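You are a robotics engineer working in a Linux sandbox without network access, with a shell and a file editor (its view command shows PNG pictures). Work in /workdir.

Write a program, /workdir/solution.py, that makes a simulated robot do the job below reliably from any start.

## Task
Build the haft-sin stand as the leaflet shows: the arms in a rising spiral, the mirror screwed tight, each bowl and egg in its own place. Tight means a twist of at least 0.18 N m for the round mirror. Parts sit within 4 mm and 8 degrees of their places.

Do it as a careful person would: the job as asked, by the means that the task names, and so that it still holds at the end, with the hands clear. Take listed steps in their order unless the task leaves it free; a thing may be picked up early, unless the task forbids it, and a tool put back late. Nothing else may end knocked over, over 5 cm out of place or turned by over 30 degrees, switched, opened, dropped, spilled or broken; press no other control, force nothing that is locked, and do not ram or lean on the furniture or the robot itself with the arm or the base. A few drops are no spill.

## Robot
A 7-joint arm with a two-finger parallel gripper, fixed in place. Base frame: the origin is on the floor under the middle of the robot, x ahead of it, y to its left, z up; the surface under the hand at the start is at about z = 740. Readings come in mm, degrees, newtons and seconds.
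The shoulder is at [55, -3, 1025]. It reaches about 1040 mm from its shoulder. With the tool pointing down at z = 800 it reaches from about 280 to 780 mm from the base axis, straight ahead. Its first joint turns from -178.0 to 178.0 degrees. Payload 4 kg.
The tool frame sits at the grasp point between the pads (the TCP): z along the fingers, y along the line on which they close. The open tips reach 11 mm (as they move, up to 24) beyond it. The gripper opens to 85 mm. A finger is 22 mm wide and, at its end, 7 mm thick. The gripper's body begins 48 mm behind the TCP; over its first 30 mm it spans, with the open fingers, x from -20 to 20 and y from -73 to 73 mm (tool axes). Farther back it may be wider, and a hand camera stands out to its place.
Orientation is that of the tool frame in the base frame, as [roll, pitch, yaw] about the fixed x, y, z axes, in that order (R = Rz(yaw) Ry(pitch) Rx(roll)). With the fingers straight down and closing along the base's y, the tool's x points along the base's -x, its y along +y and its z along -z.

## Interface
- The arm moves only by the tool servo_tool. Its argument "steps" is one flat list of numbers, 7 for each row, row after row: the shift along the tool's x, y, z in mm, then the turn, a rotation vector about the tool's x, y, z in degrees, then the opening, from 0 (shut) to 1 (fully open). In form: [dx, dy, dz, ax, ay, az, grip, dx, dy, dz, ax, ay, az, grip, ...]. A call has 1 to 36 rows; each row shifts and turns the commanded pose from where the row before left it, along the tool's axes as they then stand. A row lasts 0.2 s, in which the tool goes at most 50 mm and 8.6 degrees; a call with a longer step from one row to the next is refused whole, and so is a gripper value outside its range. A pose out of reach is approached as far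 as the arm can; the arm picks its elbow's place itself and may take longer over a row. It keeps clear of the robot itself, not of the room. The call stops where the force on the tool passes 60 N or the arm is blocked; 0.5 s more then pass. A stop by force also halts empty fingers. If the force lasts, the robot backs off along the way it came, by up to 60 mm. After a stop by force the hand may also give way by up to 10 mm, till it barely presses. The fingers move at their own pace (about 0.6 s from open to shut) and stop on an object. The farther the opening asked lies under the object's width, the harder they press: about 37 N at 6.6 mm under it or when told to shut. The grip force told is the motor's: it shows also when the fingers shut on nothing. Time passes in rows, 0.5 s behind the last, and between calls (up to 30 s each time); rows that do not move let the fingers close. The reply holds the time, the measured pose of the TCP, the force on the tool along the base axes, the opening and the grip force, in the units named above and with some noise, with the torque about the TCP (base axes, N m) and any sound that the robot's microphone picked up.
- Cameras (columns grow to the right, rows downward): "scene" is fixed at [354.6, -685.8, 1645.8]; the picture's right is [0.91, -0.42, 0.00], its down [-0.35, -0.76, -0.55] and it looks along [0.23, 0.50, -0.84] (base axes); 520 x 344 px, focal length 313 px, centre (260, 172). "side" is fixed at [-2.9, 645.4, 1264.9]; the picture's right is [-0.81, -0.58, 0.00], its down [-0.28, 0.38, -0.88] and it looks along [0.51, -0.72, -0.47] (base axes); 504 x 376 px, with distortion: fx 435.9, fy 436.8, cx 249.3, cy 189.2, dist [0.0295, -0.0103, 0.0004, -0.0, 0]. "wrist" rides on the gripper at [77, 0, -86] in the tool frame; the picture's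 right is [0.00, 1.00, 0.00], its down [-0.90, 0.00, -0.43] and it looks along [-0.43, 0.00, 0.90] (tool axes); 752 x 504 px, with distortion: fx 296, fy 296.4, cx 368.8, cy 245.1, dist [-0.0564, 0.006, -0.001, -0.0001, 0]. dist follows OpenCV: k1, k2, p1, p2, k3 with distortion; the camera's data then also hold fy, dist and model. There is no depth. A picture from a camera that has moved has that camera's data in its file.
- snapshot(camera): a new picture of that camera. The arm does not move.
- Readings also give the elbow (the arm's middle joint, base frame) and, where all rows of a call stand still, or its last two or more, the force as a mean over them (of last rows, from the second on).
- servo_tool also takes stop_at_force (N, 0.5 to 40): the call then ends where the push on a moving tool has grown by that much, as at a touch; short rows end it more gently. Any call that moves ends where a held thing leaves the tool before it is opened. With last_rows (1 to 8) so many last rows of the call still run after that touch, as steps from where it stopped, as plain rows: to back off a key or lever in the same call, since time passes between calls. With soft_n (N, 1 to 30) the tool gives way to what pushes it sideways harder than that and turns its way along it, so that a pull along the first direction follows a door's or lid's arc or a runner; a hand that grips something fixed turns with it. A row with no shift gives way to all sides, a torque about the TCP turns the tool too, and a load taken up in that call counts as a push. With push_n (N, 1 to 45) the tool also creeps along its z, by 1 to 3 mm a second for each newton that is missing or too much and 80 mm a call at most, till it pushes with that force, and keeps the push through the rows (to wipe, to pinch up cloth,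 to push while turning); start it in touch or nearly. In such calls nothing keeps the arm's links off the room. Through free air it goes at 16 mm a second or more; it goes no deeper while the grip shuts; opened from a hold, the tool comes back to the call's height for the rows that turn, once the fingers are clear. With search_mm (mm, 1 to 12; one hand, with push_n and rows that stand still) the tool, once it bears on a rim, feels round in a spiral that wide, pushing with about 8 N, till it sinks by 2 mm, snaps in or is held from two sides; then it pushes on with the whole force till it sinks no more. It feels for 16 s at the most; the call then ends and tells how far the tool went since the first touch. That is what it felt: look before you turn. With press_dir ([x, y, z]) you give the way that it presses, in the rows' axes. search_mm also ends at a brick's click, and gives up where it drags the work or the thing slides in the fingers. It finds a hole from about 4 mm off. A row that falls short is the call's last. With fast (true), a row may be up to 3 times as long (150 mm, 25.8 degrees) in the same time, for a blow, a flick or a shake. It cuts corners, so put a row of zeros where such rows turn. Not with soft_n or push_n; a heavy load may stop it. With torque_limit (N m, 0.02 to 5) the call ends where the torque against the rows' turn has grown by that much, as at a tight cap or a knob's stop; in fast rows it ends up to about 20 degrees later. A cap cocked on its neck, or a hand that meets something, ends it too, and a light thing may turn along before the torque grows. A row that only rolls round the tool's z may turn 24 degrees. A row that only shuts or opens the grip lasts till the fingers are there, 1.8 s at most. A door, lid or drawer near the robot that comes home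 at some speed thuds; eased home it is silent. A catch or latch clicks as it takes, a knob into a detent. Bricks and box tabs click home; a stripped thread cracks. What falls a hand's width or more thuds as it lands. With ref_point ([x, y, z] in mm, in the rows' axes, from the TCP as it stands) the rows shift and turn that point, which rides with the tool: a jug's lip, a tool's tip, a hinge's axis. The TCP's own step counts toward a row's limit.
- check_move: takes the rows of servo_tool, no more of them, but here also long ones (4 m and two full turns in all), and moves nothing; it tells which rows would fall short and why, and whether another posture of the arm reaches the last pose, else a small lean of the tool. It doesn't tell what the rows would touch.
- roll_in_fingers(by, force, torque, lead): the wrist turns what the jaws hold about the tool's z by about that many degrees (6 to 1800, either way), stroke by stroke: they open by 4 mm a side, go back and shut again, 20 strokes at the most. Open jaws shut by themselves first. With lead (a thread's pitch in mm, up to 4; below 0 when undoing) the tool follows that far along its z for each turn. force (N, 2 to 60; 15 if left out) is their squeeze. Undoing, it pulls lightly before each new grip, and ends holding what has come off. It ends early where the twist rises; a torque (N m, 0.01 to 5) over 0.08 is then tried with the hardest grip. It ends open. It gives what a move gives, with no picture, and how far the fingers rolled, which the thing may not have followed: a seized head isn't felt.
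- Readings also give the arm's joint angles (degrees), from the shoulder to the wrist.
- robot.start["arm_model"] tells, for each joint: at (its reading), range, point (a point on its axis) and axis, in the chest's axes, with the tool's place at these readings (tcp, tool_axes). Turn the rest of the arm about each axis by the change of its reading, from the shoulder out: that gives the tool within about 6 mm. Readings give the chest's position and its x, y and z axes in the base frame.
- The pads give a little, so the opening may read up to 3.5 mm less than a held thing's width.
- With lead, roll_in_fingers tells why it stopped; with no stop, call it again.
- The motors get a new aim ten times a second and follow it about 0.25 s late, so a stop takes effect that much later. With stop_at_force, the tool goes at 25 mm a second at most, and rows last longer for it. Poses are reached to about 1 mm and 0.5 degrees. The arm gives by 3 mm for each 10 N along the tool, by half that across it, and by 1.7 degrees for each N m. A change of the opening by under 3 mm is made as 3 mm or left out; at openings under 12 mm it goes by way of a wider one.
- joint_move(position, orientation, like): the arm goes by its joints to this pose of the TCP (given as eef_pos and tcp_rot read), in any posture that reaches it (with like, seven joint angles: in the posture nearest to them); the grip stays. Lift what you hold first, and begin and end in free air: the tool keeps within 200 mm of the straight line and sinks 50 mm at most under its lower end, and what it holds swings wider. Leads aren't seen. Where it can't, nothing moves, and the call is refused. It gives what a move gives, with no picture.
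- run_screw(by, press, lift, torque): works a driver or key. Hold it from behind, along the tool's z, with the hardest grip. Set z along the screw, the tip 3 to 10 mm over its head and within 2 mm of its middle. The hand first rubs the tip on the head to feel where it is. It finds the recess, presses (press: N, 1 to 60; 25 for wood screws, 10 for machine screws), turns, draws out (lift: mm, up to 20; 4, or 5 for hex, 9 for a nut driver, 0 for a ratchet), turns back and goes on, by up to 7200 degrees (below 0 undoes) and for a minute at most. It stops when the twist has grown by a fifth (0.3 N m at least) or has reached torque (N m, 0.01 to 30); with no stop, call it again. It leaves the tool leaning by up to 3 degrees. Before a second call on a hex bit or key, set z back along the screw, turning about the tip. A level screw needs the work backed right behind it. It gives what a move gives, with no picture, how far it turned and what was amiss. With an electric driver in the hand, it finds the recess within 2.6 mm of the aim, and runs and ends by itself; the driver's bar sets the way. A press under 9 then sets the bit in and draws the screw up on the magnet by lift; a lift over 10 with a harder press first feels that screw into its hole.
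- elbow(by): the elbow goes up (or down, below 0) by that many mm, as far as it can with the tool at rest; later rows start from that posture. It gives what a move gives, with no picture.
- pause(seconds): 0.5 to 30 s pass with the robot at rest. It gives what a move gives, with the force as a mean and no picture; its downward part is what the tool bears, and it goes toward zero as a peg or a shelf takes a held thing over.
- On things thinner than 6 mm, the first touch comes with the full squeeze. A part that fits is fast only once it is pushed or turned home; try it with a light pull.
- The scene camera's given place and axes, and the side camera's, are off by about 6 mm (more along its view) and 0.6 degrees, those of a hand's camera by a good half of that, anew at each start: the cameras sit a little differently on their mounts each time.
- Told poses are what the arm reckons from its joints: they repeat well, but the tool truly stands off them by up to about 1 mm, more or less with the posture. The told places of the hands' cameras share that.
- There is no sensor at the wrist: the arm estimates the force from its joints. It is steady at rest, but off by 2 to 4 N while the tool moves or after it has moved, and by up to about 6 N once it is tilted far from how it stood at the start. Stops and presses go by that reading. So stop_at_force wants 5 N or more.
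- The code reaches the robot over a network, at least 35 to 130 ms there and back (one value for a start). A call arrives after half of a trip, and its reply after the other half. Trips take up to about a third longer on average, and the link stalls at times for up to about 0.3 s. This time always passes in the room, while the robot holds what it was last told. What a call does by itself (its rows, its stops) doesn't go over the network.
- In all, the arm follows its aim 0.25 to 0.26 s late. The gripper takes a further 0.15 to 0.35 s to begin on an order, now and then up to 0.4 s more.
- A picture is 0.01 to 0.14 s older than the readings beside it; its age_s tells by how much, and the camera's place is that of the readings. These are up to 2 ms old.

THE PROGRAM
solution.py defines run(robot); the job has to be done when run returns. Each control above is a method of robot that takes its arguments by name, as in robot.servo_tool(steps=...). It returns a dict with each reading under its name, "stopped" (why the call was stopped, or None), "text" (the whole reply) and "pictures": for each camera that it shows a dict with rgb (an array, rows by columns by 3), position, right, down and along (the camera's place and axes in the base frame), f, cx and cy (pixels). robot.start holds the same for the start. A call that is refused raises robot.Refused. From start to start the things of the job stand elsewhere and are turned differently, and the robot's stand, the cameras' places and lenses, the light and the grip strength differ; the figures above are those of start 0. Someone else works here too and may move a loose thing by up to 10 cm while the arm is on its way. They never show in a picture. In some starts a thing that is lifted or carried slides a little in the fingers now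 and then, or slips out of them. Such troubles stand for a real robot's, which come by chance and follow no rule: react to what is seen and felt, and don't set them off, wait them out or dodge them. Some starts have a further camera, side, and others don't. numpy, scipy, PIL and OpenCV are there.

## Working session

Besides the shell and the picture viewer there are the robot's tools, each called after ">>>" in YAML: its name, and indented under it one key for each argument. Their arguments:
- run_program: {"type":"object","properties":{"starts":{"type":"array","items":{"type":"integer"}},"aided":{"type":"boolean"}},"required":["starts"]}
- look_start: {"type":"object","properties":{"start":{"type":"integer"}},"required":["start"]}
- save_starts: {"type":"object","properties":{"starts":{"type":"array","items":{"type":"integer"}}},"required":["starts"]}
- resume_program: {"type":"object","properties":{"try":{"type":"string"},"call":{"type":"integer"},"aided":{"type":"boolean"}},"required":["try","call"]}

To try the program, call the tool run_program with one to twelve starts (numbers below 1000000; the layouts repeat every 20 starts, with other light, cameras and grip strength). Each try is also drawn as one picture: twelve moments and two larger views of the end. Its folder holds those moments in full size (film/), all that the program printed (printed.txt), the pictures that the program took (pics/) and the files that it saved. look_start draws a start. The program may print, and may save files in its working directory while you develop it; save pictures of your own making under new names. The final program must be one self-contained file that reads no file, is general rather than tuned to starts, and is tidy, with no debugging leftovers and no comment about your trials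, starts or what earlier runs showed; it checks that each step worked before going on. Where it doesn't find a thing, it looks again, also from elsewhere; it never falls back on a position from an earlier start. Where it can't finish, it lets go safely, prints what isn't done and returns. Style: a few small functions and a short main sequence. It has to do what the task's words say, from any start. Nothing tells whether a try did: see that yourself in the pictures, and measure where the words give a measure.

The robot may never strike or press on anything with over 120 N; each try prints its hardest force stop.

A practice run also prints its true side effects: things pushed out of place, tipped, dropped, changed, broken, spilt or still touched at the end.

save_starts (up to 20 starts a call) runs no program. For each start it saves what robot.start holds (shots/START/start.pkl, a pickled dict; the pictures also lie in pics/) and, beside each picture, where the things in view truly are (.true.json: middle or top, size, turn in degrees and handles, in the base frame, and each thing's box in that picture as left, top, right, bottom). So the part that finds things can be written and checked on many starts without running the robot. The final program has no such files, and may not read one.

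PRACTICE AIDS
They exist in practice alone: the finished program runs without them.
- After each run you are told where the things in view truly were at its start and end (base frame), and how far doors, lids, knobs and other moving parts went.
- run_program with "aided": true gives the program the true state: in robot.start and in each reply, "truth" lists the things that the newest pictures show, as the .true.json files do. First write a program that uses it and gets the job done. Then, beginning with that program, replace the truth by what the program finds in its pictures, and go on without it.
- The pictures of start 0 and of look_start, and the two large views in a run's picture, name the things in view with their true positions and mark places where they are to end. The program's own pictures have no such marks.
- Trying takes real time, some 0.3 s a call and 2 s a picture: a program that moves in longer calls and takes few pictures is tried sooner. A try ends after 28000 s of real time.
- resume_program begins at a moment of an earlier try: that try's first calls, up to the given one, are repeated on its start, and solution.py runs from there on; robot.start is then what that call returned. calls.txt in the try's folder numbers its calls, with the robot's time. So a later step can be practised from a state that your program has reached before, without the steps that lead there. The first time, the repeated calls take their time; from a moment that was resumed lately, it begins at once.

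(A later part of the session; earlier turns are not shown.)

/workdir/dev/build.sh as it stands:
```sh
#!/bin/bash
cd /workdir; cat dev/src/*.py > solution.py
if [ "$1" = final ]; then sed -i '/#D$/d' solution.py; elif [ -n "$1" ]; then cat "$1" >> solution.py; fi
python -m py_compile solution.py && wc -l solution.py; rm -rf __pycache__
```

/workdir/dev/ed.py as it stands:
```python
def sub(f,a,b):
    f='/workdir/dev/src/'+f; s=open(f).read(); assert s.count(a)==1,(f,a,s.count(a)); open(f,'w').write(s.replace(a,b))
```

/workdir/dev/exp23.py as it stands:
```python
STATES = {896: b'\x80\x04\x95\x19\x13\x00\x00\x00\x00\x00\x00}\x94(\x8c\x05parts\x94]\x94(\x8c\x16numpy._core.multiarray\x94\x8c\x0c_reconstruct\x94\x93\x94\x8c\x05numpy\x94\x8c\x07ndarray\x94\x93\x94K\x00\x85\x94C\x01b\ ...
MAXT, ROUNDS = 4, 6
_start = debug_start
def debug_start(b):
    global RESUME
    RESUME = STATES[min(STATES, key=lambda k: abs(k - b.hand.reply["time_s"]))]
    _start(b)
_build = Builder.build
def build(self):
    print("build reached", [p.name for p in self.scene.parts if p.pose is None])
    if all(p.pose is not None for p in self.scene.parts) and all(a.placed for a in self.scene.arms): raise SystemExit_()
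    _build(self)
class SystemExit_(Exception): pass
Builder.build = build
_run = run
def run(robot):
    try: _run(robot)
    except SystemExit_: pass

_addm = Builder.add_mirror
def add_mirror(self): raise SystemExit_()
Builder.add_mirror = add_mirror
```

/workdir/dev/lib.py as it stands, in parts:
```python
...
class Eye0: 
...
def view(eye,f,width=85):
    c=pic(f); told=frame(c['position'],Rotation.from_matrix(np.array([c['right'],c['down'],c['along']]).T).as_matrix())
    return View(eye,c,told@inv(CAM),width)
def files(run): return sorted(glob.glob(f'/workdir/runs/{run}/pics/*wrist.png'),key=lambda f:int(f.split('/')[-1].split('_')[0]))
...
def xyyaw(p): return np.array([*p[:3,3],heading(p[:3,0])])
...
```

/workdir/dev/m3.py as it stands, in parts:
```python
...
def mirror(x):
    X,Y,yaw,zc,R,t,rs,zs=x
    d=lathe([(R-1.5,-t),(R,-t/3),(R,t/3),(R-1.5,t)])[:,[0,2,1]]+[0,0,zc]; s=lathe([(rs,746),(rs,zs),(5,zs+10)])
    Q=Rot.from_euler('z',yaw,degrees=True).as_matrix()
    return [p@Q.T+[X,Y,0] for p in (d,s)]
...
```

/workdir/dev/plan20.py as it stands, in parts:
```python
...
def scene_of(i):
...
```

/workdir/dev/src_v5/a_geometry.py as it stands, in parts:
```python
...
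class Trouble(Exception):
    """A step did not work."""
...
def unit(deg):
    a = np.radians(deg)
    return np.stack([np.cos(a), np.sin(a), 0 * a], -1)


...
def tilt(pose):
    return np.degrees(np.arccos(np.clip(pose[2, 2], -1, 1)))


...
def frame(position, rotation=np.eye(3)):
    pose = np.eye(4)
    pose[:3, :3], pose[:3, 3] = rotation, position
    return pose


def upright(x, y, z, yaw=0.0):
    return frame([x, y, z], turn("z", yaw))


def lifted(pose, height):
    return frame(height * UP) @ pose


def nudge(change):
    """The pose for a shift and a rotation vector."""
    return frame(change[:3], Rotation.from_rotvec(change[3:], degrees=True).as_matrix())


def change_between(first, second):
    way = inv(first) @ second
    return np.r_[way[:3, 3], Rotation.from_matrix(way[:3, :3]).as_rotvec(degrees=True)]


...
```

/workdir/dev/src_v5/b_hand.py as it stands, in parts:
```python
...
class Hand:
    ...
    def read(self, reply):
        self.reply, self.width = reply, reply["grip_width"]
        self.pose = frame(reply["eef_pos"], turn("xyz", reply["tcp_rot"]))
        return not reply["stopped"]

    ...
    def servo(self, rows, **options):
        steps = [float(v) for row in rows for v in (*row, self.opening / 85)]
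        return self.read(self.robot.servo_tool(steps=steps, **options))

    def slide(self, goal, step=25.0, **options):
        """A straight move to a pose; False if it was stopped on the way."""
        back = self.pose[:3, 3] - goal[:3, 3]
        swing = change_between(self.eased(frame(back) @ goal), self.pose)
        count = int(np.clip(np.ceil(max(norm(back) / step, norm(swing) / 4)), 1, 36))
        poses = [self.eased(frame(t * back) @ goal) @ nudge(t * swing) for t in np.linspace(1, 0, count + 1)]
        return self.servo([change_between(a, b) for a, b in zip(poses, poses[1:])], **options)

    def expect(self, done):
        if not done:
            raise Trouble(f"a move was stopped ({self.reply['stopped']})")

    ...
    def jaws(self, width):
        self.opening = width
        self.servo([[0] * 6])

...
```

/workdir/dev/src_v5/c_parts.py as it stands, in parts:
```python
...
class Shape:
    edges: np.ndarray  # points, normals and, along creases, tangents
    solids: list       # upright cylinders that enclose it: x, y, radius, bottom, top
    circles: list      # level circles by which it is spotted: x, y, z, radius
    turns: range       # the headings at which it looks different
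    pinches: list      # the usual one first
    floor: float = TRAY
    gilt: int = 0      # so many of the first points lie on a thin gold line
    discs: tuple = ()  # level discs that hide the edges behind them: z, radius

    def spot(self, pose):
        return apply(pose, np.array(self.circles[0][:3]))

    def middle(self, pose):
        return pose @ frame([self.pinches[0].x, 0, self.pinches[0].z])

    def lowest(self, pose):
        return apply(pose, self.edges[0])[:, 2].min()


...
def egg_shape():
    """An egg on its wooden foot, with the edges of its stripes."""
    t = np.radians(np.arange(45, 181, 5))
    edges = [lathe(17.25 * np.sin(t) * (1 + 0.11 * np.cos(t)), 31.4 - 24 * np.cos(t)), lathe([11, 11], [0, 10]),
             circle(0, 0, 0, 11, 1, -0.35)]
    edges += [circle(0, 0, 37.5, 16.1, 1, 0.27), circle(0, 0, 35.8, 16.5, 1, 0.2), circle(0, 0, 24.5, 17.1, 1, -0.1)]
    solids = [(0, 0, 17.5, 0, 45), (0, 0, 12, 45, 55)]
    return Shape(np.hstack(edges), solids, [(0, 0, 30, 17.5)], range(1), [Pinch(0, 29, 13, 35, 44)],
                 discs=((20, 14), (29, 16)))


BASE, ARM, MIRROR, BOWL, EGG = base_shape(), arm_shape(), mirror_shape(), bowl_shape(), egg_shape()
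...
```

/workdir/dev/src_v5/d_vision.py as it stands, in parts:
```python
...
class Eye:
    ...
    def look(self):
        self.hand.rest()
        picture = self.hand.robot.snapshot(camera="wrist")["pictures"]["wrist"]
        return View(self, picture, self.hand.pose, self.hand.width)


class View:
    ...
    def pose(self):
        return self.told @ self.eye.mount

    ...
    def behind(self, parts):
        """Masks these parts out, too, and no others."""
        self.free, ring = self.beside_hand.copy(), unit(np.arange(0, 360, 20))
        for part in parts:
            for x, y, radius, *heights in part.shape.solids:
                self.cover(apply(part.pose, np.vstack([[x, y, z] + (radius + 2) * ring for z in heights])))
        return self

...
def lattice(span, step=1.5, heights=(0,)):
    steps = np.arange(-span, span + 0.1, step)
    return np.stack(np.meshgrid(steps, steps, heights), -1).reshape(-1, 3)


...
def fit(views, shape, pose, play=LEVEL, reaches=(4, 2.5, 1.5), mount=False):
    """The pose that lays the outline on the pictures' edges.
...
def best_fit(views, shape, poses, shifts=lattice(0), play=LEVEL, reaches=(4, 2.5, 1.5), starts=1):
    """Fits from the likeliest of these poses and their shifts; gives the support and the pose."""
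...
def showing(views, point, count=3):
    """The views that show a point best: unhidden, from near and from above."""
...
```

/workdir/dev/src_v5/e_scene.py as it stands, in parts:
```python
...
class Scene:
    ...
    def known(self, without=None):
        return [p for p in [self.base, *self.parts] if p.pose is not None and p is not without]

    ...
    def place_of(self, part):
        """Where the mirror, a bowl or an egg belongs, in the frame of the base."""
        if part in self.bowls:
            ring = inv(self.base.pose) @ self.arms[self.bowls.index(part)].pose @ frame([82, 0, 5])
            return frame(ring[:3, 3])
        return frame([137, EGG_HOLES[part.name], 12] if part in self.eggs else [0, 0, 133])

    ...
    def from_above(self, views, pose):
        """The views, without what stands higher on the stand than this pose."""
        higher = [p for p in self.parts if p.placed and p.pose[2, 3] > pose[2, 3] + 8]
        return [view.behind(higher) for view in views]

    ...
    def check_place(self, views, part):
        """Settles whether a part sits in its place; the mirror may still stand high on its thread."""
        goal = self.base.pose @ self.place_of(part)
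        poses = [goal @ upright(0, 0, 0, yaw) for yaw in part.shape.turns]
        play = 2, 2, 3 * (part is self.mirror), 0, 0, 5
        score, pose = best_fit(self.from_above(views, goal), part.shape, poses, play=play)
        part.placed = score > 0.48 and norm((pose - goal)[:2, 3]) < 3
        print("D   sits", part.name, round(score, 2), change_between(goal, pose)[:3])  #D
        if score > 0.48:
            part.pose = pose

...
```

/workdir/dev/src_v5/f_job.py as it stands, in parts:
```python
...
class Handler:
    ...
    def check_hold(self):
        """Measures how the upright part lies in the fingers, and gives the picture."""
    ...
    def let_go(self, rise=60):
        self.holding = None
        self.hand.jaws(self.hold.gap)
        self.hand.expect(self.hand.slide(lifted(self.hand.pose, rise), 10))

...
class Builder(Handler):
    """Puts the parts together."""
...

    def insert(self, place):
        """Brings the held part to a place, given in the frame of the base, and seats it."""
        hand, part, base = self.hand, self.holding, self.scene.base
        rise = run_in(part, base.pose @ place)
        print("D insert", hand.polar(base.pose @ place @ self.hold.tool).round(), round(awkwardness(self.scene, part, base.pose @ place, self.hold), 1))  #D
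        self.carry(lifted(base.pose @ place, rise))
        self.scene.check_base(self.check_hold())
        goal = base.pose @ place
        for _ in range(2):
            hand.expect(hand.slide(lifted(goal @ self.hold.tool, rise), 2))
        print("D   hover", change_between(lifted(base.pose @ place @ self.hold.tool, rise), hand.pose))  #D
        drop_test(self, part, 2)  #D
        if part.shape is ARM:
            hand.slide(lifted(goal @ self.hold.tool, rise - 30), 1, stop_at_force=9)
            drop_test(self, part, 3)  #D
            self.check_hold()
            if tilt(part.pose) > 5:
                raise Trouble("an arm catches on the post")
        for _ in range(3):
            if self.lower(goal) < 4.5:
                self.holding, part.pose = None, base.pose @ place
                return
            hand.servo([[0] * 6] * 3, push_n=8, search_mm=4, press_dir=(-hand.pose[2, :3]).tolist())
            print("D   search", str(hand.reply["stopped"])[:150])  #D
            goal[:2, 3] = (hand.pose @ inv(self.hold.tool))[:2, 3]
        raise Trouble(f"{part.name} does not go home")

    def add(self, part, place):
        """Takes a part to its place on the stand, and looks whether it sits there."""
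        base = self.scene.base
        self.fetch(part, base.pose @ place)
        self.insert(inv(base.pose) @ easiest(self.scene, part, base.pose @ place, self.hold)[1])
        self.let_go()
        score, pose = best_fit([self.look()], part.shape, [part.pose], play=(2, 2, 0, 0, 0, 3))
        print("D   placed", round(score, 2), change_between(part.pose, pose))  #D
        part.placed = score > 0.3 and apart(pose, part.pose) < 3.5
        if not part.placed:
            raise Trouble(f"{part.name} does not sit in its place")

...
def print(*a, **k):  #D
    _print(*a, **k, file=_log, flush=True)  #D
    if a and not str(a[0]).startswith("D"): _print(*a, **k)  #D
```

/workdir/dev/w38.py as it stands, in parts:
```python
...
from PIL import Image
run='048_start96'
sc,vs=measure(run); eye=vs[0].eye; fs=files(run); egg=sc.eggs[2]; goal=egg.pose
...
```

```bash
cd /workdir/dev; python - <<'E'
from ed import sub
sub('c_parts.py', '''    discs: tuple = ()  # level discs that hide the edges behind them: z, radius
''', '''    discs: tuple = ()  # level discs that hide the edges behind them: z, radius
    askew: float = 0   # how far off its place it can seem when it jams there
''')
sub('c_parts.py', '''discs=((20, 14), (29, 16)))''', '''discs=((20, 14), (29, 16)), askew=6)''')
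sub('e_scene.py', '''part.shape, poses, play=play)''', '''part.shape, poses, lattice(part.shape.askew), play)''')
sub('f_job.py', '''part.shape, [part.pose], play=(2, 2, 0, 0, 0, 3))''', '''part.shape, [part.pose], lattice(part.shape.askew), (2, 2, 0, 0, 0, 3))''')
sub('f_job.py', '''            goal[:2, 3] = (hand.pose @ inv(self.hold.tool))[:2, 3]
''', '''            found = hand.pose @ inv(self.hold.tool)
            print("D   found", change_between(goal, found))  #D
            if part.shape is EGG:  # it swings between the pads, so the hand goes back to set it upright
                hand.slide(lifted(goal @ self.hold.tool, found[2, 3] - goal[2, 3] + 2), 1)
            else:
                goal[:2, 3] = found[:2, 3]
''')
E
cat > w42.py <<'E'
from ver import *
run='048_start96'
b=scene_of(16); sc=b.scene; eye=Eye0(); fs=files(run)
sv=[view(eye,f) for f in fs[1:13]]; near=[view(eye,f) for f in fs[13:20]]
B=sc.base.pose; near=showing(sv,B[:3,3],4)+near
B=fit(near,BASE,B,reaches=(8,6,4,2.5,1.5,1.5),mount=True); print(xyyaw(B),six(eye.mount))
spots=[ARM.middle(a.pose) for a in sc.arms]
vs=[view(eye,f,44) for f in fs[-4:]]
sc.base.pose=B; tray=[p.pose for p in sc.eggs]
def put():
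    for k,a in enumerate(sc.arms): a.pose=sc.base.pose@upright(0,0,36+14*k,k*360/7); a.placed=True
    for p in sc.parts[7:]: p.pose=sc.base.pose@sc.place_of(p); p.placed=True
put(); s,B=best_fit([v.behind(sc.known()) for v in vs],BASE,[B],lattice(4.5)); sc.base.pose=B; put(); print(s,xyyaw(B))
sc.mirror.pose=best_fit(sc.from_above(vs,sc.mirror.pose),MIRROR,[sc.mirror.pose@upright(0,0,0,y) for y in MIRROR.turns],play=(2,2,3,0,0,5))[1]
sc.eggs[3].pose=tray[3]; sc.eggs[3].placed=False; sc.eggs[2].placed=False
h=view(eye,fs[-11],35); s,p=best_fit([h],EGG,[lifted(sc.eggs[2].pose,22)],lattice(3,1.5,(-6,-3,0,3)),(3,3,3,0,0,0)); hold=inv(p)@h.tool; print(s,hold[:3,3], change_between(sc.eggs[2].pose,p))
def pack(**d): return pickle.dumps(dict(parts=[(p.pose,p.placed) for p in [sc.base,*sc.arms,*sc.parts[7:]]],mount=eye.mount,spots=spots,tight=True,**d))
S={2687:pack(opening=0,holding=17,hold=(hold,35,44)),2713:pack(opening=44,holding=None,hold=(hold,35,44))}
print(sc.parts[17].name)
open('exp24.py','w').write("STATES = "+repr(S)+'''
MAXT, ROUNDS = 4, 6
_start = debug_start
def debug_start(b):
    global RESUME
    t = min(STATES, key=lambda k: abs(k - b.hand.reply["time_s"]))
    RESUME = STATES[t]
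    _start(b)
    if t == 2687:
        hand, part, goal = b.hand, b.holding, b.holding.pose
        for k in range(8):
            off = frame(2.3 * unit(k * 135 + 60))
            for name in ("check_hold", "carry"): setattr(b, name, getattr(type(b), name).__get__(b))
            hand.slide(lifted(hand.pose, 10), 4)
            hand.slide(lifted(goal @ b.hold.tool, 22), 2)
            b.check_hold(); b.check_hold = lambda: None; b.carry = lambda g: None; b.scene.check_base = lambda v: None
            try: b.insert(inv(b.scene.base.pose) @ off @ goal)
            except Trouble as t: print("T", t); break
            b.let_go()
            v = b.look()
            s, p = best_fit([v], EGG, [goal], lattice(6), (2, 2, 0, 0, 0, 3))
            s2, q = best_fit([v], EGG, [goal @ nudge([0, 0, 0, x, c, 0]) for x in range(-12, 13, 4) for c in range(-12, 13, 4)], play=(.7, .7, .5, 8, 8, 0))
            print("result", k, round(s, 2), change_between(goal, p)[:2], "tilt", round(tilt(q), 1))
            if k == 7 or tilt(q) > 8: break
            hand.slide(goal @ b.hold.tool, 4, stop_at_force=10); hand.jaws(0); b.holding = part
        raise SystemExit_()
class SystemExit_(Exception): pass
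_run = run
def run(robot):
    try: _run(robot)
    except SystemExit_: pass
''')
E
OMP_NUM_THREADS=1 python w42.py; cd ..; dev/build.sh dev/exp24.py
```

```text
[ 471.43  538.    740.   -125.39] [ 1.23  1.34 -0.79 -0.12 -0.29  0.28]
0.7512825059572545 [ 471.48  538.37  740.   -125.65]
0.767396472520403 [ 0.14 -0.55 38.22] [ 0.54  0.83 23.65  0.    0.    0.  ]
red egg
1424 solution.py
```

>>> resume_program:
  try: "048_start96"
  call: 1402

```text
start 96: the program ran to its end; ended at 2783 s after 44 calls; force stops 0; side effects: haftsin egg0 is still touched; picture: runs/049_start96/film.png
truly, at the start (base frame, mm): marble base middle [442.0, 496.0, 814.0], turned -35.0 degrees; ring arm middle [92.0, 596.0, 753.0], turned -123.0 degrees; ring arm middle [144.0, 559.0, 753.0], turned 57.0 degrees; ring arm middle [198.0, 527.0, 753.0], turned -123.0 degrees; ring arm middle [37.0, 628.0, 753.0], turned 57.0 degrees; ring arm middle [127.0, 768.0, 753.0], turned -123.0 degrees; ring arm middle [179.0, 732.0, 753.0], turned 57.0 degrees; ring arm middle [234.0, 700.0, 753.0], turned -123.0 degrees; small bowl of garlic middle [748.0, 190.0, 776.0], turned -45.0 degrees; small bowl of wheat sprouts middle [624.0, 189.0, 774.0], turned -45.0 degrees; small bowl of samanu pudding middle [626.0, 312.0, 762.0], turned -45.0 degrees; small bowl of senjed berries middle [501.0, 188.0, 766.0], turned -45.0 degrees; small bowl of apple middle [685.0, 128.0, 776.0], turned -45.0 degrees; small bowl of sumac middle [687.0, 251.0, 766.0], turned -45.0 degrees; small bowl of coins middle [563.0, 250.0, 764.0], turned -45.0 degrees; red painted egg middle [533.0, 54.0, 773.0], turned -45.0 degrees
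truly, at the end (base frame, mm): marble base middle [442.0, 497.0, 814.0], turned -36.0 degrees; ring arm middle [428.0, 537.0, 867.0], turned -179.0 degrees; ring arm middle [444.0, 571.0, 853.0], turned 129.0 degrees; ring arm middle [511.0, 520.0, 811.0], turned -24.0 degrees; ring arm middle [510.0, 557.0, 825.0], turned 27.0 degrees; ring arm middle [446.0, 502.0, 783.0], turned -126.0 degrees; ring arm middle [480.0, 580.0, 839.0], turned 78.0 degrees; ring arm middle [483.0, 495.0, 797.0], turned -75.0 degrees; small bowl of garlic middle [544.0, 575.0, 853.0], turned -38.0 degrees; small bowl of wheat sprouts middle [423.0, 472.0, 809.0], turned -11.0 degrees; small bowl of samanu pudding middle [493.0, 459.0, 811.0], turned 29.0 degrees; small bowl of senjed berries middle [547.0, 505.0, 829.0], turned -89.0 degrees; small bowl of apple middle [488.0, 618.0, 867.0], turned -91.0 degrees; small bowl of sumac middle [420.0, 601.0, 871.0], turned -71.0 degrees; small bowl of coins middle [567.0, 263.0, 764.0], turned -66.0 degrees; red painted egg middle [337.0, 465.0, 790.0], turned -134.0 degrees
result 0 0.83 [ 0.6 -0.4] tilt 1.6
result 1 0.83 [1. 0.] tilt 2.2
T red egg does not go home
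```

```bash
cd /workdir; cut -c1-200 runs/049_start96/log.txt; awk '{printf "%s %s %s | ", $1,$2,$4}' runs/049_start96/calls.txt | tail -c 1500
```

```text
D   hold [0.77, 0.79] [0.  0.2 0.5 0. ] 34.1
D insert [545.  60. 790. 180.   6. 115.] 4.7
D   hover [-0.2  0.   0.4  0.2  0.2 -0. ]
D   lower 11.4 [ -1.1   0.4 -11.3   0.1   0.2  -0. ] [0.7, 0.6, -0.3] True
D   search stopped in row 3: it sank and bears again, or is held from two sides; the commanded pose is now the measured one
D   found [ 4.  -0.8  1.2 -0.1  0.2  0.2]
D   lower 1.0 [ 1.7 -1.9 -1.2  0.3  0.4 -0. ] [-0.4, -2.1, 0.2] True
result 0 0.83 [ 0.6 -0.4] tilt 1.6
D   hold [0.76, 0.76] [ 0.  -0.4  1.   0. ] 34.1
D insert [541.  60. 789. 180.   6. 115.] 4.7
D   hover [ 0.2 -0.  -0.2 -0.1  0.   0.5]
D   lower 0.7 [-1.2  0.6 -0.5 -0.4 -0.1 -0. ] [0.2, 2.5, -0.9] True
result 1 0.83 [1. 0.] tilt 2.2
D   hold [0.77, 0.77] [ 0.  -0.4 -0.9 -0. ] 34.1
D insert [542.  59. 790. 180.   6. 115.] 8.5
D   hover [-0.1  0.2 -0.3  0.3 -0.2  0.4]
D   lower 9.2 [-0.7  0.4 -9.2 -0.1  0.3 -0. ] [0.0, 0.9, -0.8] True
D   search stopped in row 3: it sank and bears again, or is held from two sides; the commanded pose is now the measured one
D   found [ 2.  -0.3  8.3 -0.4  1.4  0.2]
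D   lower 7.6 [-0.6 -0.1 -7.6 -0.3 -0.2 -0.1] [-0.4, -0.6, 0.5] True
D   search stopped in row 3: it sank and bears again, or is held from two sides; the commanded pose is now the measured one
D   found [ 2.1 -0.1  7.8 -0.6  1.6 -0.5]
D   lower 7.6 [-0.6  0.1 -7.6  0.1  0.3 -0. ] [-1.3, 0.6, 0.2] True
D   search stopped in row 3: it sank and bears again, or is held from two sides; the commanded pose is now the measured one
D   found [ 1.6  0.4  7.2 -0.2  1.4 -0. ]
T red egg does not go home
1.8 joint_move | 1386 2664.1 joint_move | 1387 2666.4 joint_move | 1388 2668.8 joint_move | 1389 2671.5 joint_move | 1390 2672.4 joint_move | 1391 2673.4 joint_move | 1392 2674.3 joint_move | 1393 2675.4 joint_move | 1394 2676.4 joint_move | 1395 2677.4 joint_move | 1396 2678.3 joint_move | 1397 2679.3 joint_move | 1398 2684.5 servo_tool | 1399 2685.5 pause | 1400 2685.6 snapshot | 1401 2686.8 servo_tool | 1402 2687.6 servo_tool | 1403 2688.8 servo_tool | 1404 2690.3 servo_tool | 1405 2691.3 pause | 1406 2691.4 snapshot | 1407 2692.9 servo_tool | 1408 2693.7 servo_tool | 1409 2697.6 servo_tool | 1410 2703.3 servo_tool | 1411 2704.8 servo_tool | 1412 2706.6 servo_tool | 1413 2707.6 servo_tool | 1414 2709.3 servo_tool | 1415 2710.3 pause | 1416 2710.4 snapshot | 1417 2714.4 servo_tool | 1418 2716.1 servo_tool | 1419 2717.2 servo_tool | 1420 2719.2 servo_tool | 1421 2720.2 pause | 1422 2720.3 snapshot | 1423 2721.6 servo_tool | 1424 2722.3 servo_tool | 1425 2728.7 servo_tool | 1426 2729.8 servo_tool | 1427 2731.7 servo_tool | 1428 2732.8 pause | 1429 2732.8 snapshot | 1430 2736.5 servo_tool | 1431 2738.2 servo_tool | 1432 2739.3 servo_tool | 1433 2741.3 servo_tool | 1434 2742.3 pause | 1435 2742.4 snapshot | 1436 2743.7 servo_tool | 1437 2744.4 servo_tool | 1438 2749.0 servo_tool | 1439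 2757.3 servo_tool | 1440 2758.8 servo_tool | 1441 2761.0 servo_tool | 1442 2769.8 servo_tool | 1443 2771.3 servo_tool | 1444 2773.7 servo_tool | 1445 2781.8 servo_tool | 1446 2783.1 servo_tool | 
```

View /workdir/runs/049_start96/film.png

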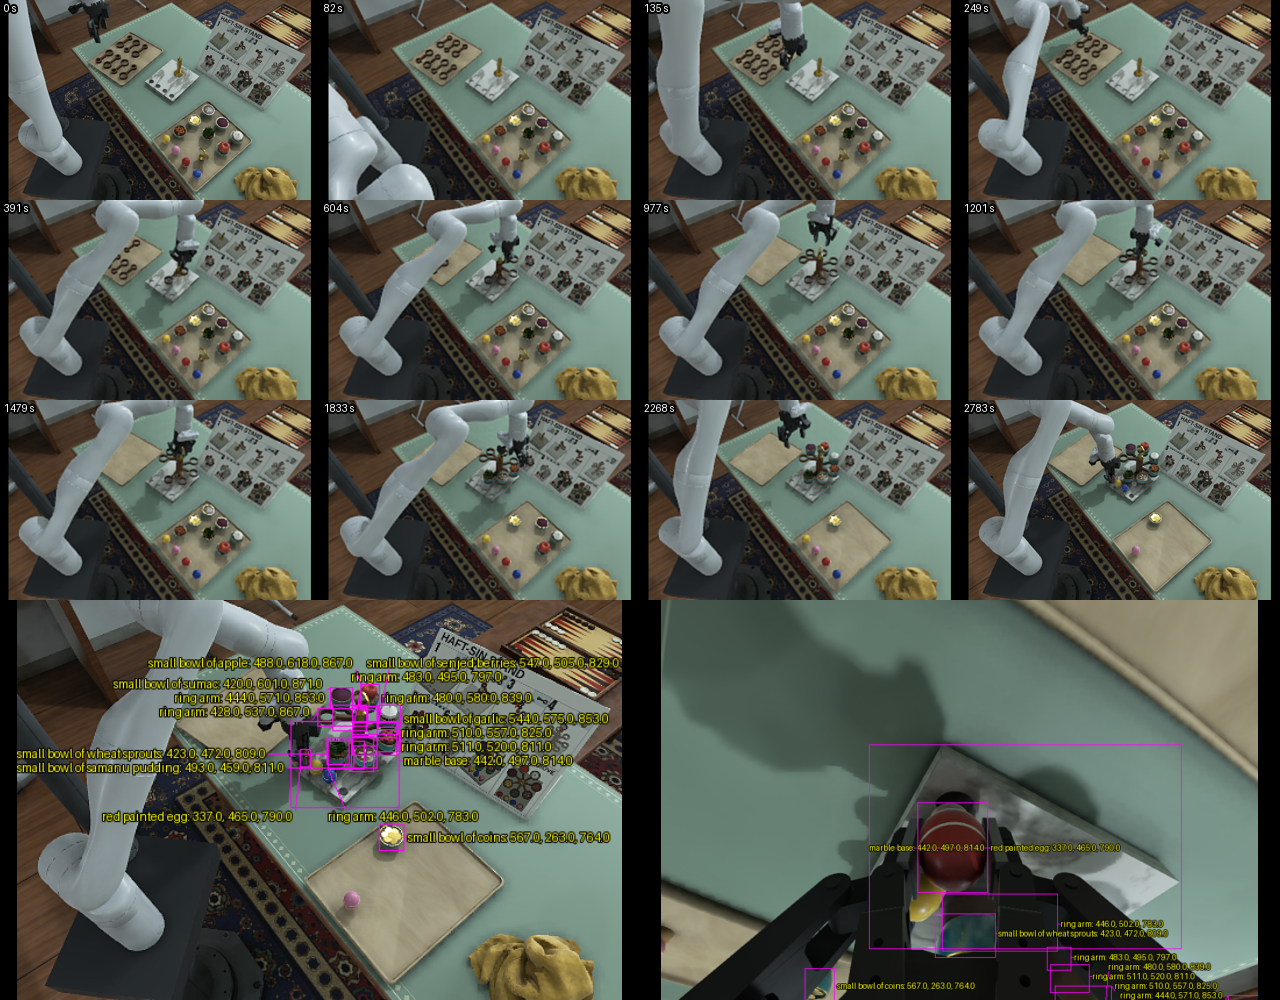

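```bash
cd /workdir/dev; python - <<'E'
from ed import sub
sub('f_job.py', '''    def insert(self, place):
''', '''    def wiggle(self, goal):
        """Eases an egg's foot past the rim of its hole in small loops; pressed on the rim, it would swing aside."""
        hand, tool, t = self.hand, goal @ self.hold.tool, np.linspace(0, 1, 71)
        loops = unit(7 * 360 * t) * [1.9, 0.9, 0] * np.minimum(1, 7 * (1 - t))[:, None]
        poses = [lifted(tool, height) @ frame(shift) for height, shift in zip(12.5 - 7 * t, loops)]
        rows = [change_between(a, b) for a, b in zip(poses, poses[1:])]
        hand.expect(hand.slide(poses[0], 2) and hand.servo(rows[:35]) and hand.servo(rows[35:]))
        print("D   wiggled", change_between(poses[-1], hand.pose), hand.reply["ft_force"])  #D

    def insert(self, place):
''')
sub('f_job.py', '''                raise Trouble("an arm catches on the post")
''', '''                raise Trouble("an arm catches on the post")
        if part.shape is EGG:
            self.wiggle(goal)
''')
s=open('exp24.py').read()
s=s.replace('for k in range(8):','for k in range(16):').replace('if k == 7 or','if k == 15 or').replace('hand.jaws(0); b.holding','hand.jaws(0 if k < 7 else 32.5); print("D force", hand.reply["grasp_force"]); b.holding')
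open('exp24.py','w').write(s)
E
cd ..; dev/build.sh dev/exp24.py
```

```text
1435 solution.py
```

>>> resume_program:
  try: "048_start96"
  call: 1402

```text
start 96: the program ran to its end; ended at 3018 s after 148 calls; force stops 0; side effects: none; picture: runs/050_start96/film.png
truly, at the start (base frame, mm): marble base middle [442.0, 496.0, 814.0], turned -35.0 degrees; ring arm middle [92.0, 596.0, 753.0], turned -123.0 degrees; ring arm middle [144.0, 559.0, 753.0], turned 57.0 degrees; ring arm middle [198.0, 527.0, 753.0], turned -123.0 degrees; ring arm middle [37.0, 628.0, 753.0], turned 57.0 degrees; ring arm middle [127.0, 768.0, 753.0], turned -123.0 degrees; ring arm middle [179.0, 732.0, 753.0], turned 57.0 degrees; ring arm middle [234.0, 700.0, 753.0], turned -123.0 degrees; small bowl of garlic middle [748.0, 190.0, 776.0], turned -45.0 degrees; small bowl of wheat sprouts middle [624.0, 189.0, 774.0], turned -45.0 degrees; small bowl of samanu pudding middle [626.0, 312.0, 762.0], turned -45.0 degrees; small bowl of senjed berries middle [501.0, 188.0, 766.0], turned -45.0 degrees; small bowl of apple middle [685.0, 128.0, 776.0], turned -45.0 degrees; small bowl of sumac middle [687.0, 251.0, 766.0], turned -45.0 degrees; small bowl of coins middle [563.0, 250.0, 764.0], turned -45.0 degrees; red painted egg middle [533.0, 54.0, 773.0], turned -45.0 degrees
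truly, at the end (base frame, mm): marble base middle [442.0, 497.0, 814.0], turned -36.0 degrees; ring arm middle [428.0, 537.0, 867.0], turned -179.0 degrees; ring arm middle [443.0, 571.0, 853.0], turned 129.0 degrees; ring arm middle [511.0, 520.0, 811.0], turned -24.0 degrees; ring arm middle [510.0, 557.0, 825.0], turned 27.0 degrees; ring arm middle [446.0, 502.0, 783.0], turned -126.0 degrees; ring arm middle [480.0, 580.0, 839.0], turned 78.0 degrees; ring arm middle [483.0, 495.0, 797.0], turned -75.0 degrees; small bowl of garlic middle [544.0, 575.0, 853.0], turned -38.0 degrees; small bowl of wheat sprouts middle [423.0, 472.0, 809.0], turned -11.0 degrees; small bowl of samanu pudding middle [493.0, 459.0, 811.0], turned 29.0 degrees; small bowl of senjed berries middle [547.0, 505.0, 829.0], turned -89.0 degrees; small bowl of apple middle [488.0, 618.0, 867.0], turned -91.0 degrees; small bowl of sumac middle [420.0, 601.0, 871.0], turned -71.0 degrees; small bowl of coins middle [567.0, 263.0, 764.0], turned -66.0 degrees; red painted egg middle [349.0, 468.0, 780.0], turned -133.0 degrees
result 0 0.82 [0.1 0.5] tilt 1.9
result 1 0.83 [ 1.2 -0.6] tilt 1.6
result 2 0.82 [0.4 0.6] tilt 2.1
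result 3 0.82 [ 0.5 -0.9] tilt 2.0
result 4 0.83 [1.4 0. ] tilt 2.1
result 5 0.82 [ 0.  -0.3] tilt 1.9
result 6 0.82 [ 1.1 -0.8] tilt 1.3
result 7 0.83 [1.3 0.6] tilt 1.9
result 8 0.32 [-3.8  2.5] tilt 12.5
```

```bash
cd /workdir; grep -v "insert\|hover" runs/050_start96/log.txt | cut -c1-120
```

```text
D   hold [0.75, 0.76] [-0.   0.2  0.6  0. ] 34.1
D   wiggled [-0.5  1.  -5.6 -0.2  0.   0.1] [-0.4, 0.5, 8.2]
D   lower 11.0 [ -0.5   1.  -11.1  -0.2   0.    0.1] [0.1, 1.4, 1.1] True
D   search stopped in row 3: it sank and bears again, or is held from two sides; the commanded pose is now the measured 
D   found [ 3.7 -2.1  1.7 -0.5 -0.1 -0. ]
D   lower 1.4 [ 1.9 -2.1 -1.7  0.5  0.4 -0.1] [-0.1, 0.0, -1.2] True
result 0 0.82 [0.1 0.5] tilt 1.9
D force 34.8
D   hold [0.75, 0.76] [ 0.   0.2  0.7 -0. ] 34.1
D   wiggled [-0.3  0.1 -0.5  0.  -0.1 -0. ] [2.2, 0.7, 0.0]
D   lower 1.1 [-0.3 -0.1 -1.   0.   0.  -0.1] [1.1, 0.0, 0.0] True
result 1 0.83 [ 1.2 -0.6] tilt 1.6
D force 35.0
D   hold [0.75, 0.76] [ 0.  -0.8  0.9 -0. ] 34.1
D   wiggled [ 2.4  0.5 -0.4  0.1  0.1  0.3] [-4.0, 2.0, -2.3]
D   lower 0.9 [ 1.8  0.7 -1.1  0.1  0.   0.3] [-1.9, 2.5, -1.3] True
result 2 0.82 [0.4 0.6] tilt 2.1
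D force 34.6
D   hold [0.75, 0.75] [ 0.  -0.4  0.3 -0. ] 33.5
D   wiggled [-0.5 -0.5 -0.8  0.1 -0.2  0.4] [1.5, -0.2, 0.2]
D   lower 1.2 [-0.6 -0.5 -1.1  0.2 -0.2 -0.1] [1.3, -1.7, 1.1] True
result 3 0.82 [ 0.5 -0.9] tilt 2.0
D force 34.0
D   hold [0.76, 0.77] [ 0.   0.5 -0.5  0. ] 33.5
D   wiggled [-0.6  1.1 -0.2 -0.4 -0.4  0.3] [2.2, 5.0, -0.7]
D   lower -1.0 [-0.7  1.4  1.1 -0.1 -0.1  0.3] [0.1, 3.7, -1.5] True
result 4 0.83 [1.4 0. ] tilt 2.1
D force 34.7
D   hold [0.75, 0.78] [ 0.   0.1 -1.5 -0. ] 33.5
D   wiggled [ 1.   0.  -1.1  0.1  0.1 -0.3] [0.3, 0.8, -1.4]
D   lower -1.4 [ 0.9 -0.6  1.3 -0.3  0.2  0.2] [-0.4, 0.5, -0.1] True
result 5 0.82 [ 0.  -0.3] tilt 1.9
D force 35.1
D   hold [0.75, 0.75] [ 0.  -0.3  0.1  0. ] 33.5
D   wiggled [-0.9 -1.  -1.   0.2  0.1  0.3] [3.0, -1.9, 0.0]
D   lower 0.7 [-0.8 -0.6 -0.6  0.2  0.2  0.3] [1.1, -1.0, 1.1] True
result 6 0.82 [ 1.1 -0.8] tilt 1.3
D force 34.3
D   hold [0.76, 0.77] [ 0.  -0.  -1.1 -0. ] 33.5
D   wiggled [ 0.8  0.3 -3.2  0.2 -0.1  0.2] [0.6, -0.6, 4.5]
D   lower 8.1 [ 0.2  1.  -8.2  0.2 -0.1  0.2] [0.8, 0.6, -1.3] True
D   search stopped in row 3: it sank and bears again, or is held from two sides; the commanded pose is now the measured 
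D   found [-2.3 -0.6 -0.8  0.   0.2 -0.1]
D   lower -0.8 [-0.5  1.8  0.8 -0.3 -0.2  0.1] [0.3, 2.2, -0.4] True
result 7 0.83 [1.3 0.6] tilt 1.9
D force 1.1
D   hold [0.78, 0.78] [0.  0.9 0.1 0. ] 33.5
D   wiggled [-0.3  0.  -1.2  0.2 -0.2  0.1] [-1.2, 0.9, -0.9]
D   lower -4.4 [ 1.  -0.4  4.3 -0.1 -0.1  0.1] [0.6, 0.9, 0.5] True
result 8 0.32 [-3.8  2.5] tilt 12.5
```

```bash
cd /workdir/dev; python - <<'E'
s=open('exp24.py').read()
head=s[:s.index('    if t == 2687:')]
open('exp25.py','w').write(head+'''    hand, part, goal = b.hand, b.holding, b.holding.pose
    b.fetch = lambda *a: None
    b.carry = lambda g: None
    def insert(place):
        Builder.insert(b, place)
        hand.slide(lifted(hand.pose, 1.5) @ frame([7, 0, 0]), 1)
        hand.slide(lifted(hand.pose, -6), 1, stop_at_force=9)
    b.insert = insert
    import builtins
    _e = easiest
    globals()["easiest"] = lambda scene, part, pose, hold, yaw=0: (0, goal)
    try: b.add(part, b.scene.place_of(part))
    except Trouble as t: print("T", t)
    globals()["easiest"] = _e
    del b.fetch, b.carry, b.insert
''')
E
cd ..; dev/build.sh dev/exp25.py
```

```text
1427 solution.py
```

>>> resume_program:
  try: "048_start96"
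  call: 1402

```text
start 96: the program ran to its end; ended at 3628 s after 484 calls; force stops 0; side effects: none; picture: runs/051_start96/film.png
truly, at the start (base frame, mm): marble base middle [442.0, 496.0, 814.0], turned -35.0 degrees; ring arm middle [92.0, 596.0, 753.0], turned -123.0 degrees; ring arm middle [144.0, 559.0, 753.0], turned 57.0 degrees; ring arm middle [198.0, 527.0, 753.0], turned -123.0 degrees; ring arm middle [37.0, 628.0, 753.0], turned 57.0 degrees; ring arm middle [127.0, 768.0, 753.0], turned -123.0 degrees; ring arm middle [179.0, 732.0, 753.0], turned 57.0 degrees; ring arm middle [234.0, 700.0, 753.0], turned -123.0 degrees; small bowl of garlic middle [748.0, 190.0, 776.0], turned -45.0 degrees; small bowl of wheat sprouts middle [624.0, 189.0, 774.0], turned -45.0 degrees; small bowl of samanu pudding middle [626.0, 312.0, 762.0], turned -45.0 degrees; small bowl of senjed berries middle [501.0, 188.0, 766.0], turned -45.0 degrees; small bowl of apple middle [685.0, 128.0, 776.0], turned -45.0 degrees; small bowl of sumac middle [687.0, 251.0, 766.0], turned -45.0 degrees; small bowl of coins middle [563.0, 250.0, 764.0], turned -45.0 degrees; red painted egg middle [533.0, 54.0, 773.0], turned -45.0 degrees
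truly, at the end (base frame, mm): marble base middle [442.0, 497.0, 814.0], turned -36.0 degrees; ring arm middle [428.0, 537.0, 867.0], turned -179.0 degrees; ring arm middle [444.0, 571.0, 853.0], turned 129.0 degrees; ring arm middle [511.0, 520.0, 811.0], turned -24.0 degrees; ring arm middle [510.0, 557.0, 825.0], turned 27.0 degrees; ring arm middle [446.0, 502.0, 783.0], turned -126.0 degrees; ring arm middle [480.0, 580.0, 839.0], turned 78.0 degrees; ring arm middle [483.0, 495.0, 797.0], turned -75.0 degrees; small bowl of garlic middle [544.0, 575.0, 853.0], turned -38.0 degrees; small bowl of wheat sprouts middle [423.0, 472.0, 809.0], turned -11.0 degrees; small bowl of samanu pudding middle [493.0, 459.0, 811.0], turned 29.0 degrees; small bowl of senjed berries middle [547.0, 505.0, 829.0], turned -89.0 degrees; small bowl of apple middle [488.0, 618.0, 867.0], turned -91.0 degrees; small bowl of sumac middle [420.0, 601.0, 871.0], turned -50.0 degrees; small bowl of coins middle [390.0, 537.0, 883.0], turned -111.0 degrees; red painted egg middle [335.0, 466.0, 779.0], turned -132.0 degrees
Trouble: sumac is not to be seen
The stand is built.
```

```bash
cd /workdir; grep -v "hover\|locate\|carry" runs/051_start96/log.txt | cut -c1-130
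```

```text
D insert [542.  60. 790. 180.   6. 115.] 4.7
D   hold [0.77, 0.77] [ 0.   0.2 -0.3 -0. ] 34.1
D   base 408 0.62 [0.5 0.5 0.1] 0.62 [0.4 0.5 0.1]
D   wiggled [ 0.8  0.1 -0.   0.2  0.   0.1] [0.3, 0.0, -1.0]
D   lower 0.5 [ 0.6  0.2 -0.5  0.2  0.   0.1] [0.4, 0.3, -0.2] True
D   placed 0.82 [ 0.4 -0.7  0.   0.   0.  -0. ]
D inspect 0.83 [-0.3 -0.4 -0. ]
D   sits coins 0.14 [-0.1 -0.   0. ]
D   sits sumac 0.84 [-3.2  1.   0. ]
D   sits apple 0.83 [-0.9  2.3  0. ]
D   sits garlic 0.83 [1.3 1.7 0. ]
D   sits senjed 0.84 [0.7 0.3 0. ]
D   sits samanu 0.78 [ 0.2 -1.1  0. ]
D   sits sprouts 0.79 [-0.5 -0.9  0. ]
D   sits yellow egg 0.86 [-0.4 -0.4  0. ]
D   sits blue egg 0.79 [-0.6 -0.9  0. ]
D   sits red egg 0.85 [ 0.6 -0.5  0. ]
D egg 0.85 [489.4  99.3   0. ]; 
D pink egg 6;
D   close pink egg 0.89 0.89 [489.4  99.4 775.2] 0 745 True
D pink egg 6;
D mac 0.77 [567.5 263.7   0. ]; 
D coins 11;
D   close coins 0.81 0.79 [567.5 263.9 775. ] 3 741 True
D coins 11;
Trouble: sumac is not to be seen
D time 2947.0 [565.9 266.6 933.3] 85.2
D inspect 0.79 [-0.3 -0.   0. ]
D   sits sumac 0.84 [-3.1  1.1  0. ]
D   sits apple 0.83 [-0.9  2.5  0. ]
D   sits garlic 0.84 [1.4 1.8 0. ]
D   sits senjed 0.84 [0.9 0.5 0. ]
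D   sits samanu 0.78 [ 0.2 -1.   0. ]
D   sits sprouts 0.8 [-0.3 -0.9  0. ]
D   sits yellow egg 0.85 [-0.4 -0.3  0. ]
D   sits blue egg 0.79 [-0.5 -0.9  0. ]
D   sits red egg 0.85 [ 0.5 -0.5  0. ]
D   arm 0.73 [ 0.1  0.3  0.   0.   0.  -2.3]
D egg 0.85 [489.5  99.1   0. ]; 
D pink egg 7;
D mac 0.79 [567.4 263.4   0. ]; 
D coins 7;
D   close sumac 0.84 0.14 [419.8 601.7 883.1] 2 850 True
D coins 7;
D pick sumac 6.9 56 [699.  59. 891. 178.  12. 130.] 3119.3
D   grip 55.2 34.1 [-0.   0.4 -0.2  0.4 -0.1 -0. ]
D   park 36 0 [543.  75. 787. 180.  12. 162.]
D   lower 0.2 [ 0.5 -0.  -0.3 -0.1 -0.1  0.2] [-0.9, -0.1, -1.5] True
D inspect 0.82 [ 0.3  0.1 -0. ]
D   sits apple 0.84 [-0.9  2.6  0. ]
D   sits garlic 0.84 [1.4 1.8 0. ]
D   sits senjed 0.84 [0.8 0.4 0. ]
D   sits samanu 0.77 [ 0.2 -1.1  0. ]
D   sits sprouts 0.79 [-0.4 -1.   0. ]
D   sits yellow egg 0.84 [-0.5 -0.3  0. ]
D   sits blue egg 0.8 [-0.5 -1.   0. ]
D   sits red egg 0.86 [ 0.6 -0.5  0. ]
D   arm 0.83 [-0.2  0.6  0.   0.   0.  -2.5]
D   arm 0.76 [-0.1  0.   0.   0.   0.  -0. ]
D egg 0.82 [489.5  99.1   0. ]; 
D pink egg 7;
D mac 0.82 [198.6 526.3   0. ]; D ins 0.79 [567.5 263.3   0. ]; 
D sumac 7; coins 8;
D pick sumac 5.4 56 [542.  75. 781. 180. -18. -35.] 3325.8
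D   grip 55.6 34.9 [-0.3  0.1 -0.4 -0.1  0.2  0. ]
D insert [699.  59. 886. 180. -18. -45.] 10.4
D   hold [0.86, 0.86] [ 0.  -0.  -0.9  0. ] 55.6
D   lower -1.2 [-0.6 -0.   1.1  0.4  0.1  0. ] [-0.5, 0.9, -0.1] True
D   placed 0.85 [0.6 0.  0.  0.  0.  0. ]
D pick coins 0.0 56 [ 572.   27.  781.  180.    0. -127.] 3393.8
D   grip 54.9 34.7 [ 0.1 -0.1 -0.4 -0.4  0.1  0.3]
D insert [630.  58. 900. 180.   0. 156.] 0.0
D   hold [0.87, 0.88] [ 0.   0.3 -0.3  0. ] 54.9
D   base 236 0.81 [ 0.  -0.4  0. ] 0.81 [ 0.1 -0.4  0. ]
D   lower 0.2 [ 0.1 -0.3 -0.2 -0.1 -0.2 -0.1] [0.6, 0.4, 1.0] True
D   placed 0.88 [-0.3  0.1  0.   0.   0.   0. ]
D pick pink egg 0.0 35 [ 441.   13.  785.  180.    0. -113.] 3480.3
D   grip 34.1 35.5 [ 0.1 -1.  -0.8 -0.1 -0.2 -0.1]
D insert [547.  45. 791. 180.   0.  70.] 3.3
D   hold [0.75, 0.76] [ 0.  -0.  -0.3  0. ] 34.1
D   base 68 0.74 [0.  0.2 0.1] 0.74 [0.  0.1 0.1]
D   wiggled [-0.5 -0.9 -0.8  0.   0.1 -0.4] [-0.2, 2.9, -0.9]
D   lower 0.1 [-0.5 -0.7 -0.1  0.1 -0.1 -0.3] [-0.9, 0.1, 0.4] True
D   placed 0.81 [-0.6  0.4  0.   0.   0.  -0. ]
D inspect 0.78 [-0.2  0.3 -0.1]
D   sits coins 0.79 [-0.3  0.2  0. ]
D   sits sumac 0.85 [-0.5  0.3  0. ]
D   sits apple 0.84 [-1.   2.5  0. ]
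D   sits garlic 0.84 [1.3 1.8 0. ]
D   sits senjed 0.85 [0.8 0.4 0. ]
D   sits samanu 0.8 [ 0.2 -1.1  0. ]
D   sits sprouts 0.8 [-0.4 -0.7  0. ]
D   sits yellow egg 0.86 [-0.3 -0.4  0. ]
D   sits blue egg 0.81 [-0.6 -0.9  0. ]
D   sits red egg 0.82 [ 0.8 -0.7  0. ]
D   sits pink egg 0.81 [0.7 0.4 0. ]
The stand is built.
```

```bash
cd /workdir; cat dev/build.sh; dev/build.sh final; wc solution.py; awk 'length>120' solution.py | cut -c1-200; grep -nE '#D|debug|pickle|open\(' solution.py | cut -c1-200
```

```text
#!/bin/bash
cd /workdir; cat dev/src/*.py > solution.py
if [ "$1" = final ]; then sed -i '/#D$/d' solution.py; elif [ -n "$1" ]; then cat "$1" >> solution.py; fi
python -m py_compile solution.py && wc -l solution.py; rm -rf __pycache__
1345 solution.py
 1345  8299 65105 solution.py
```

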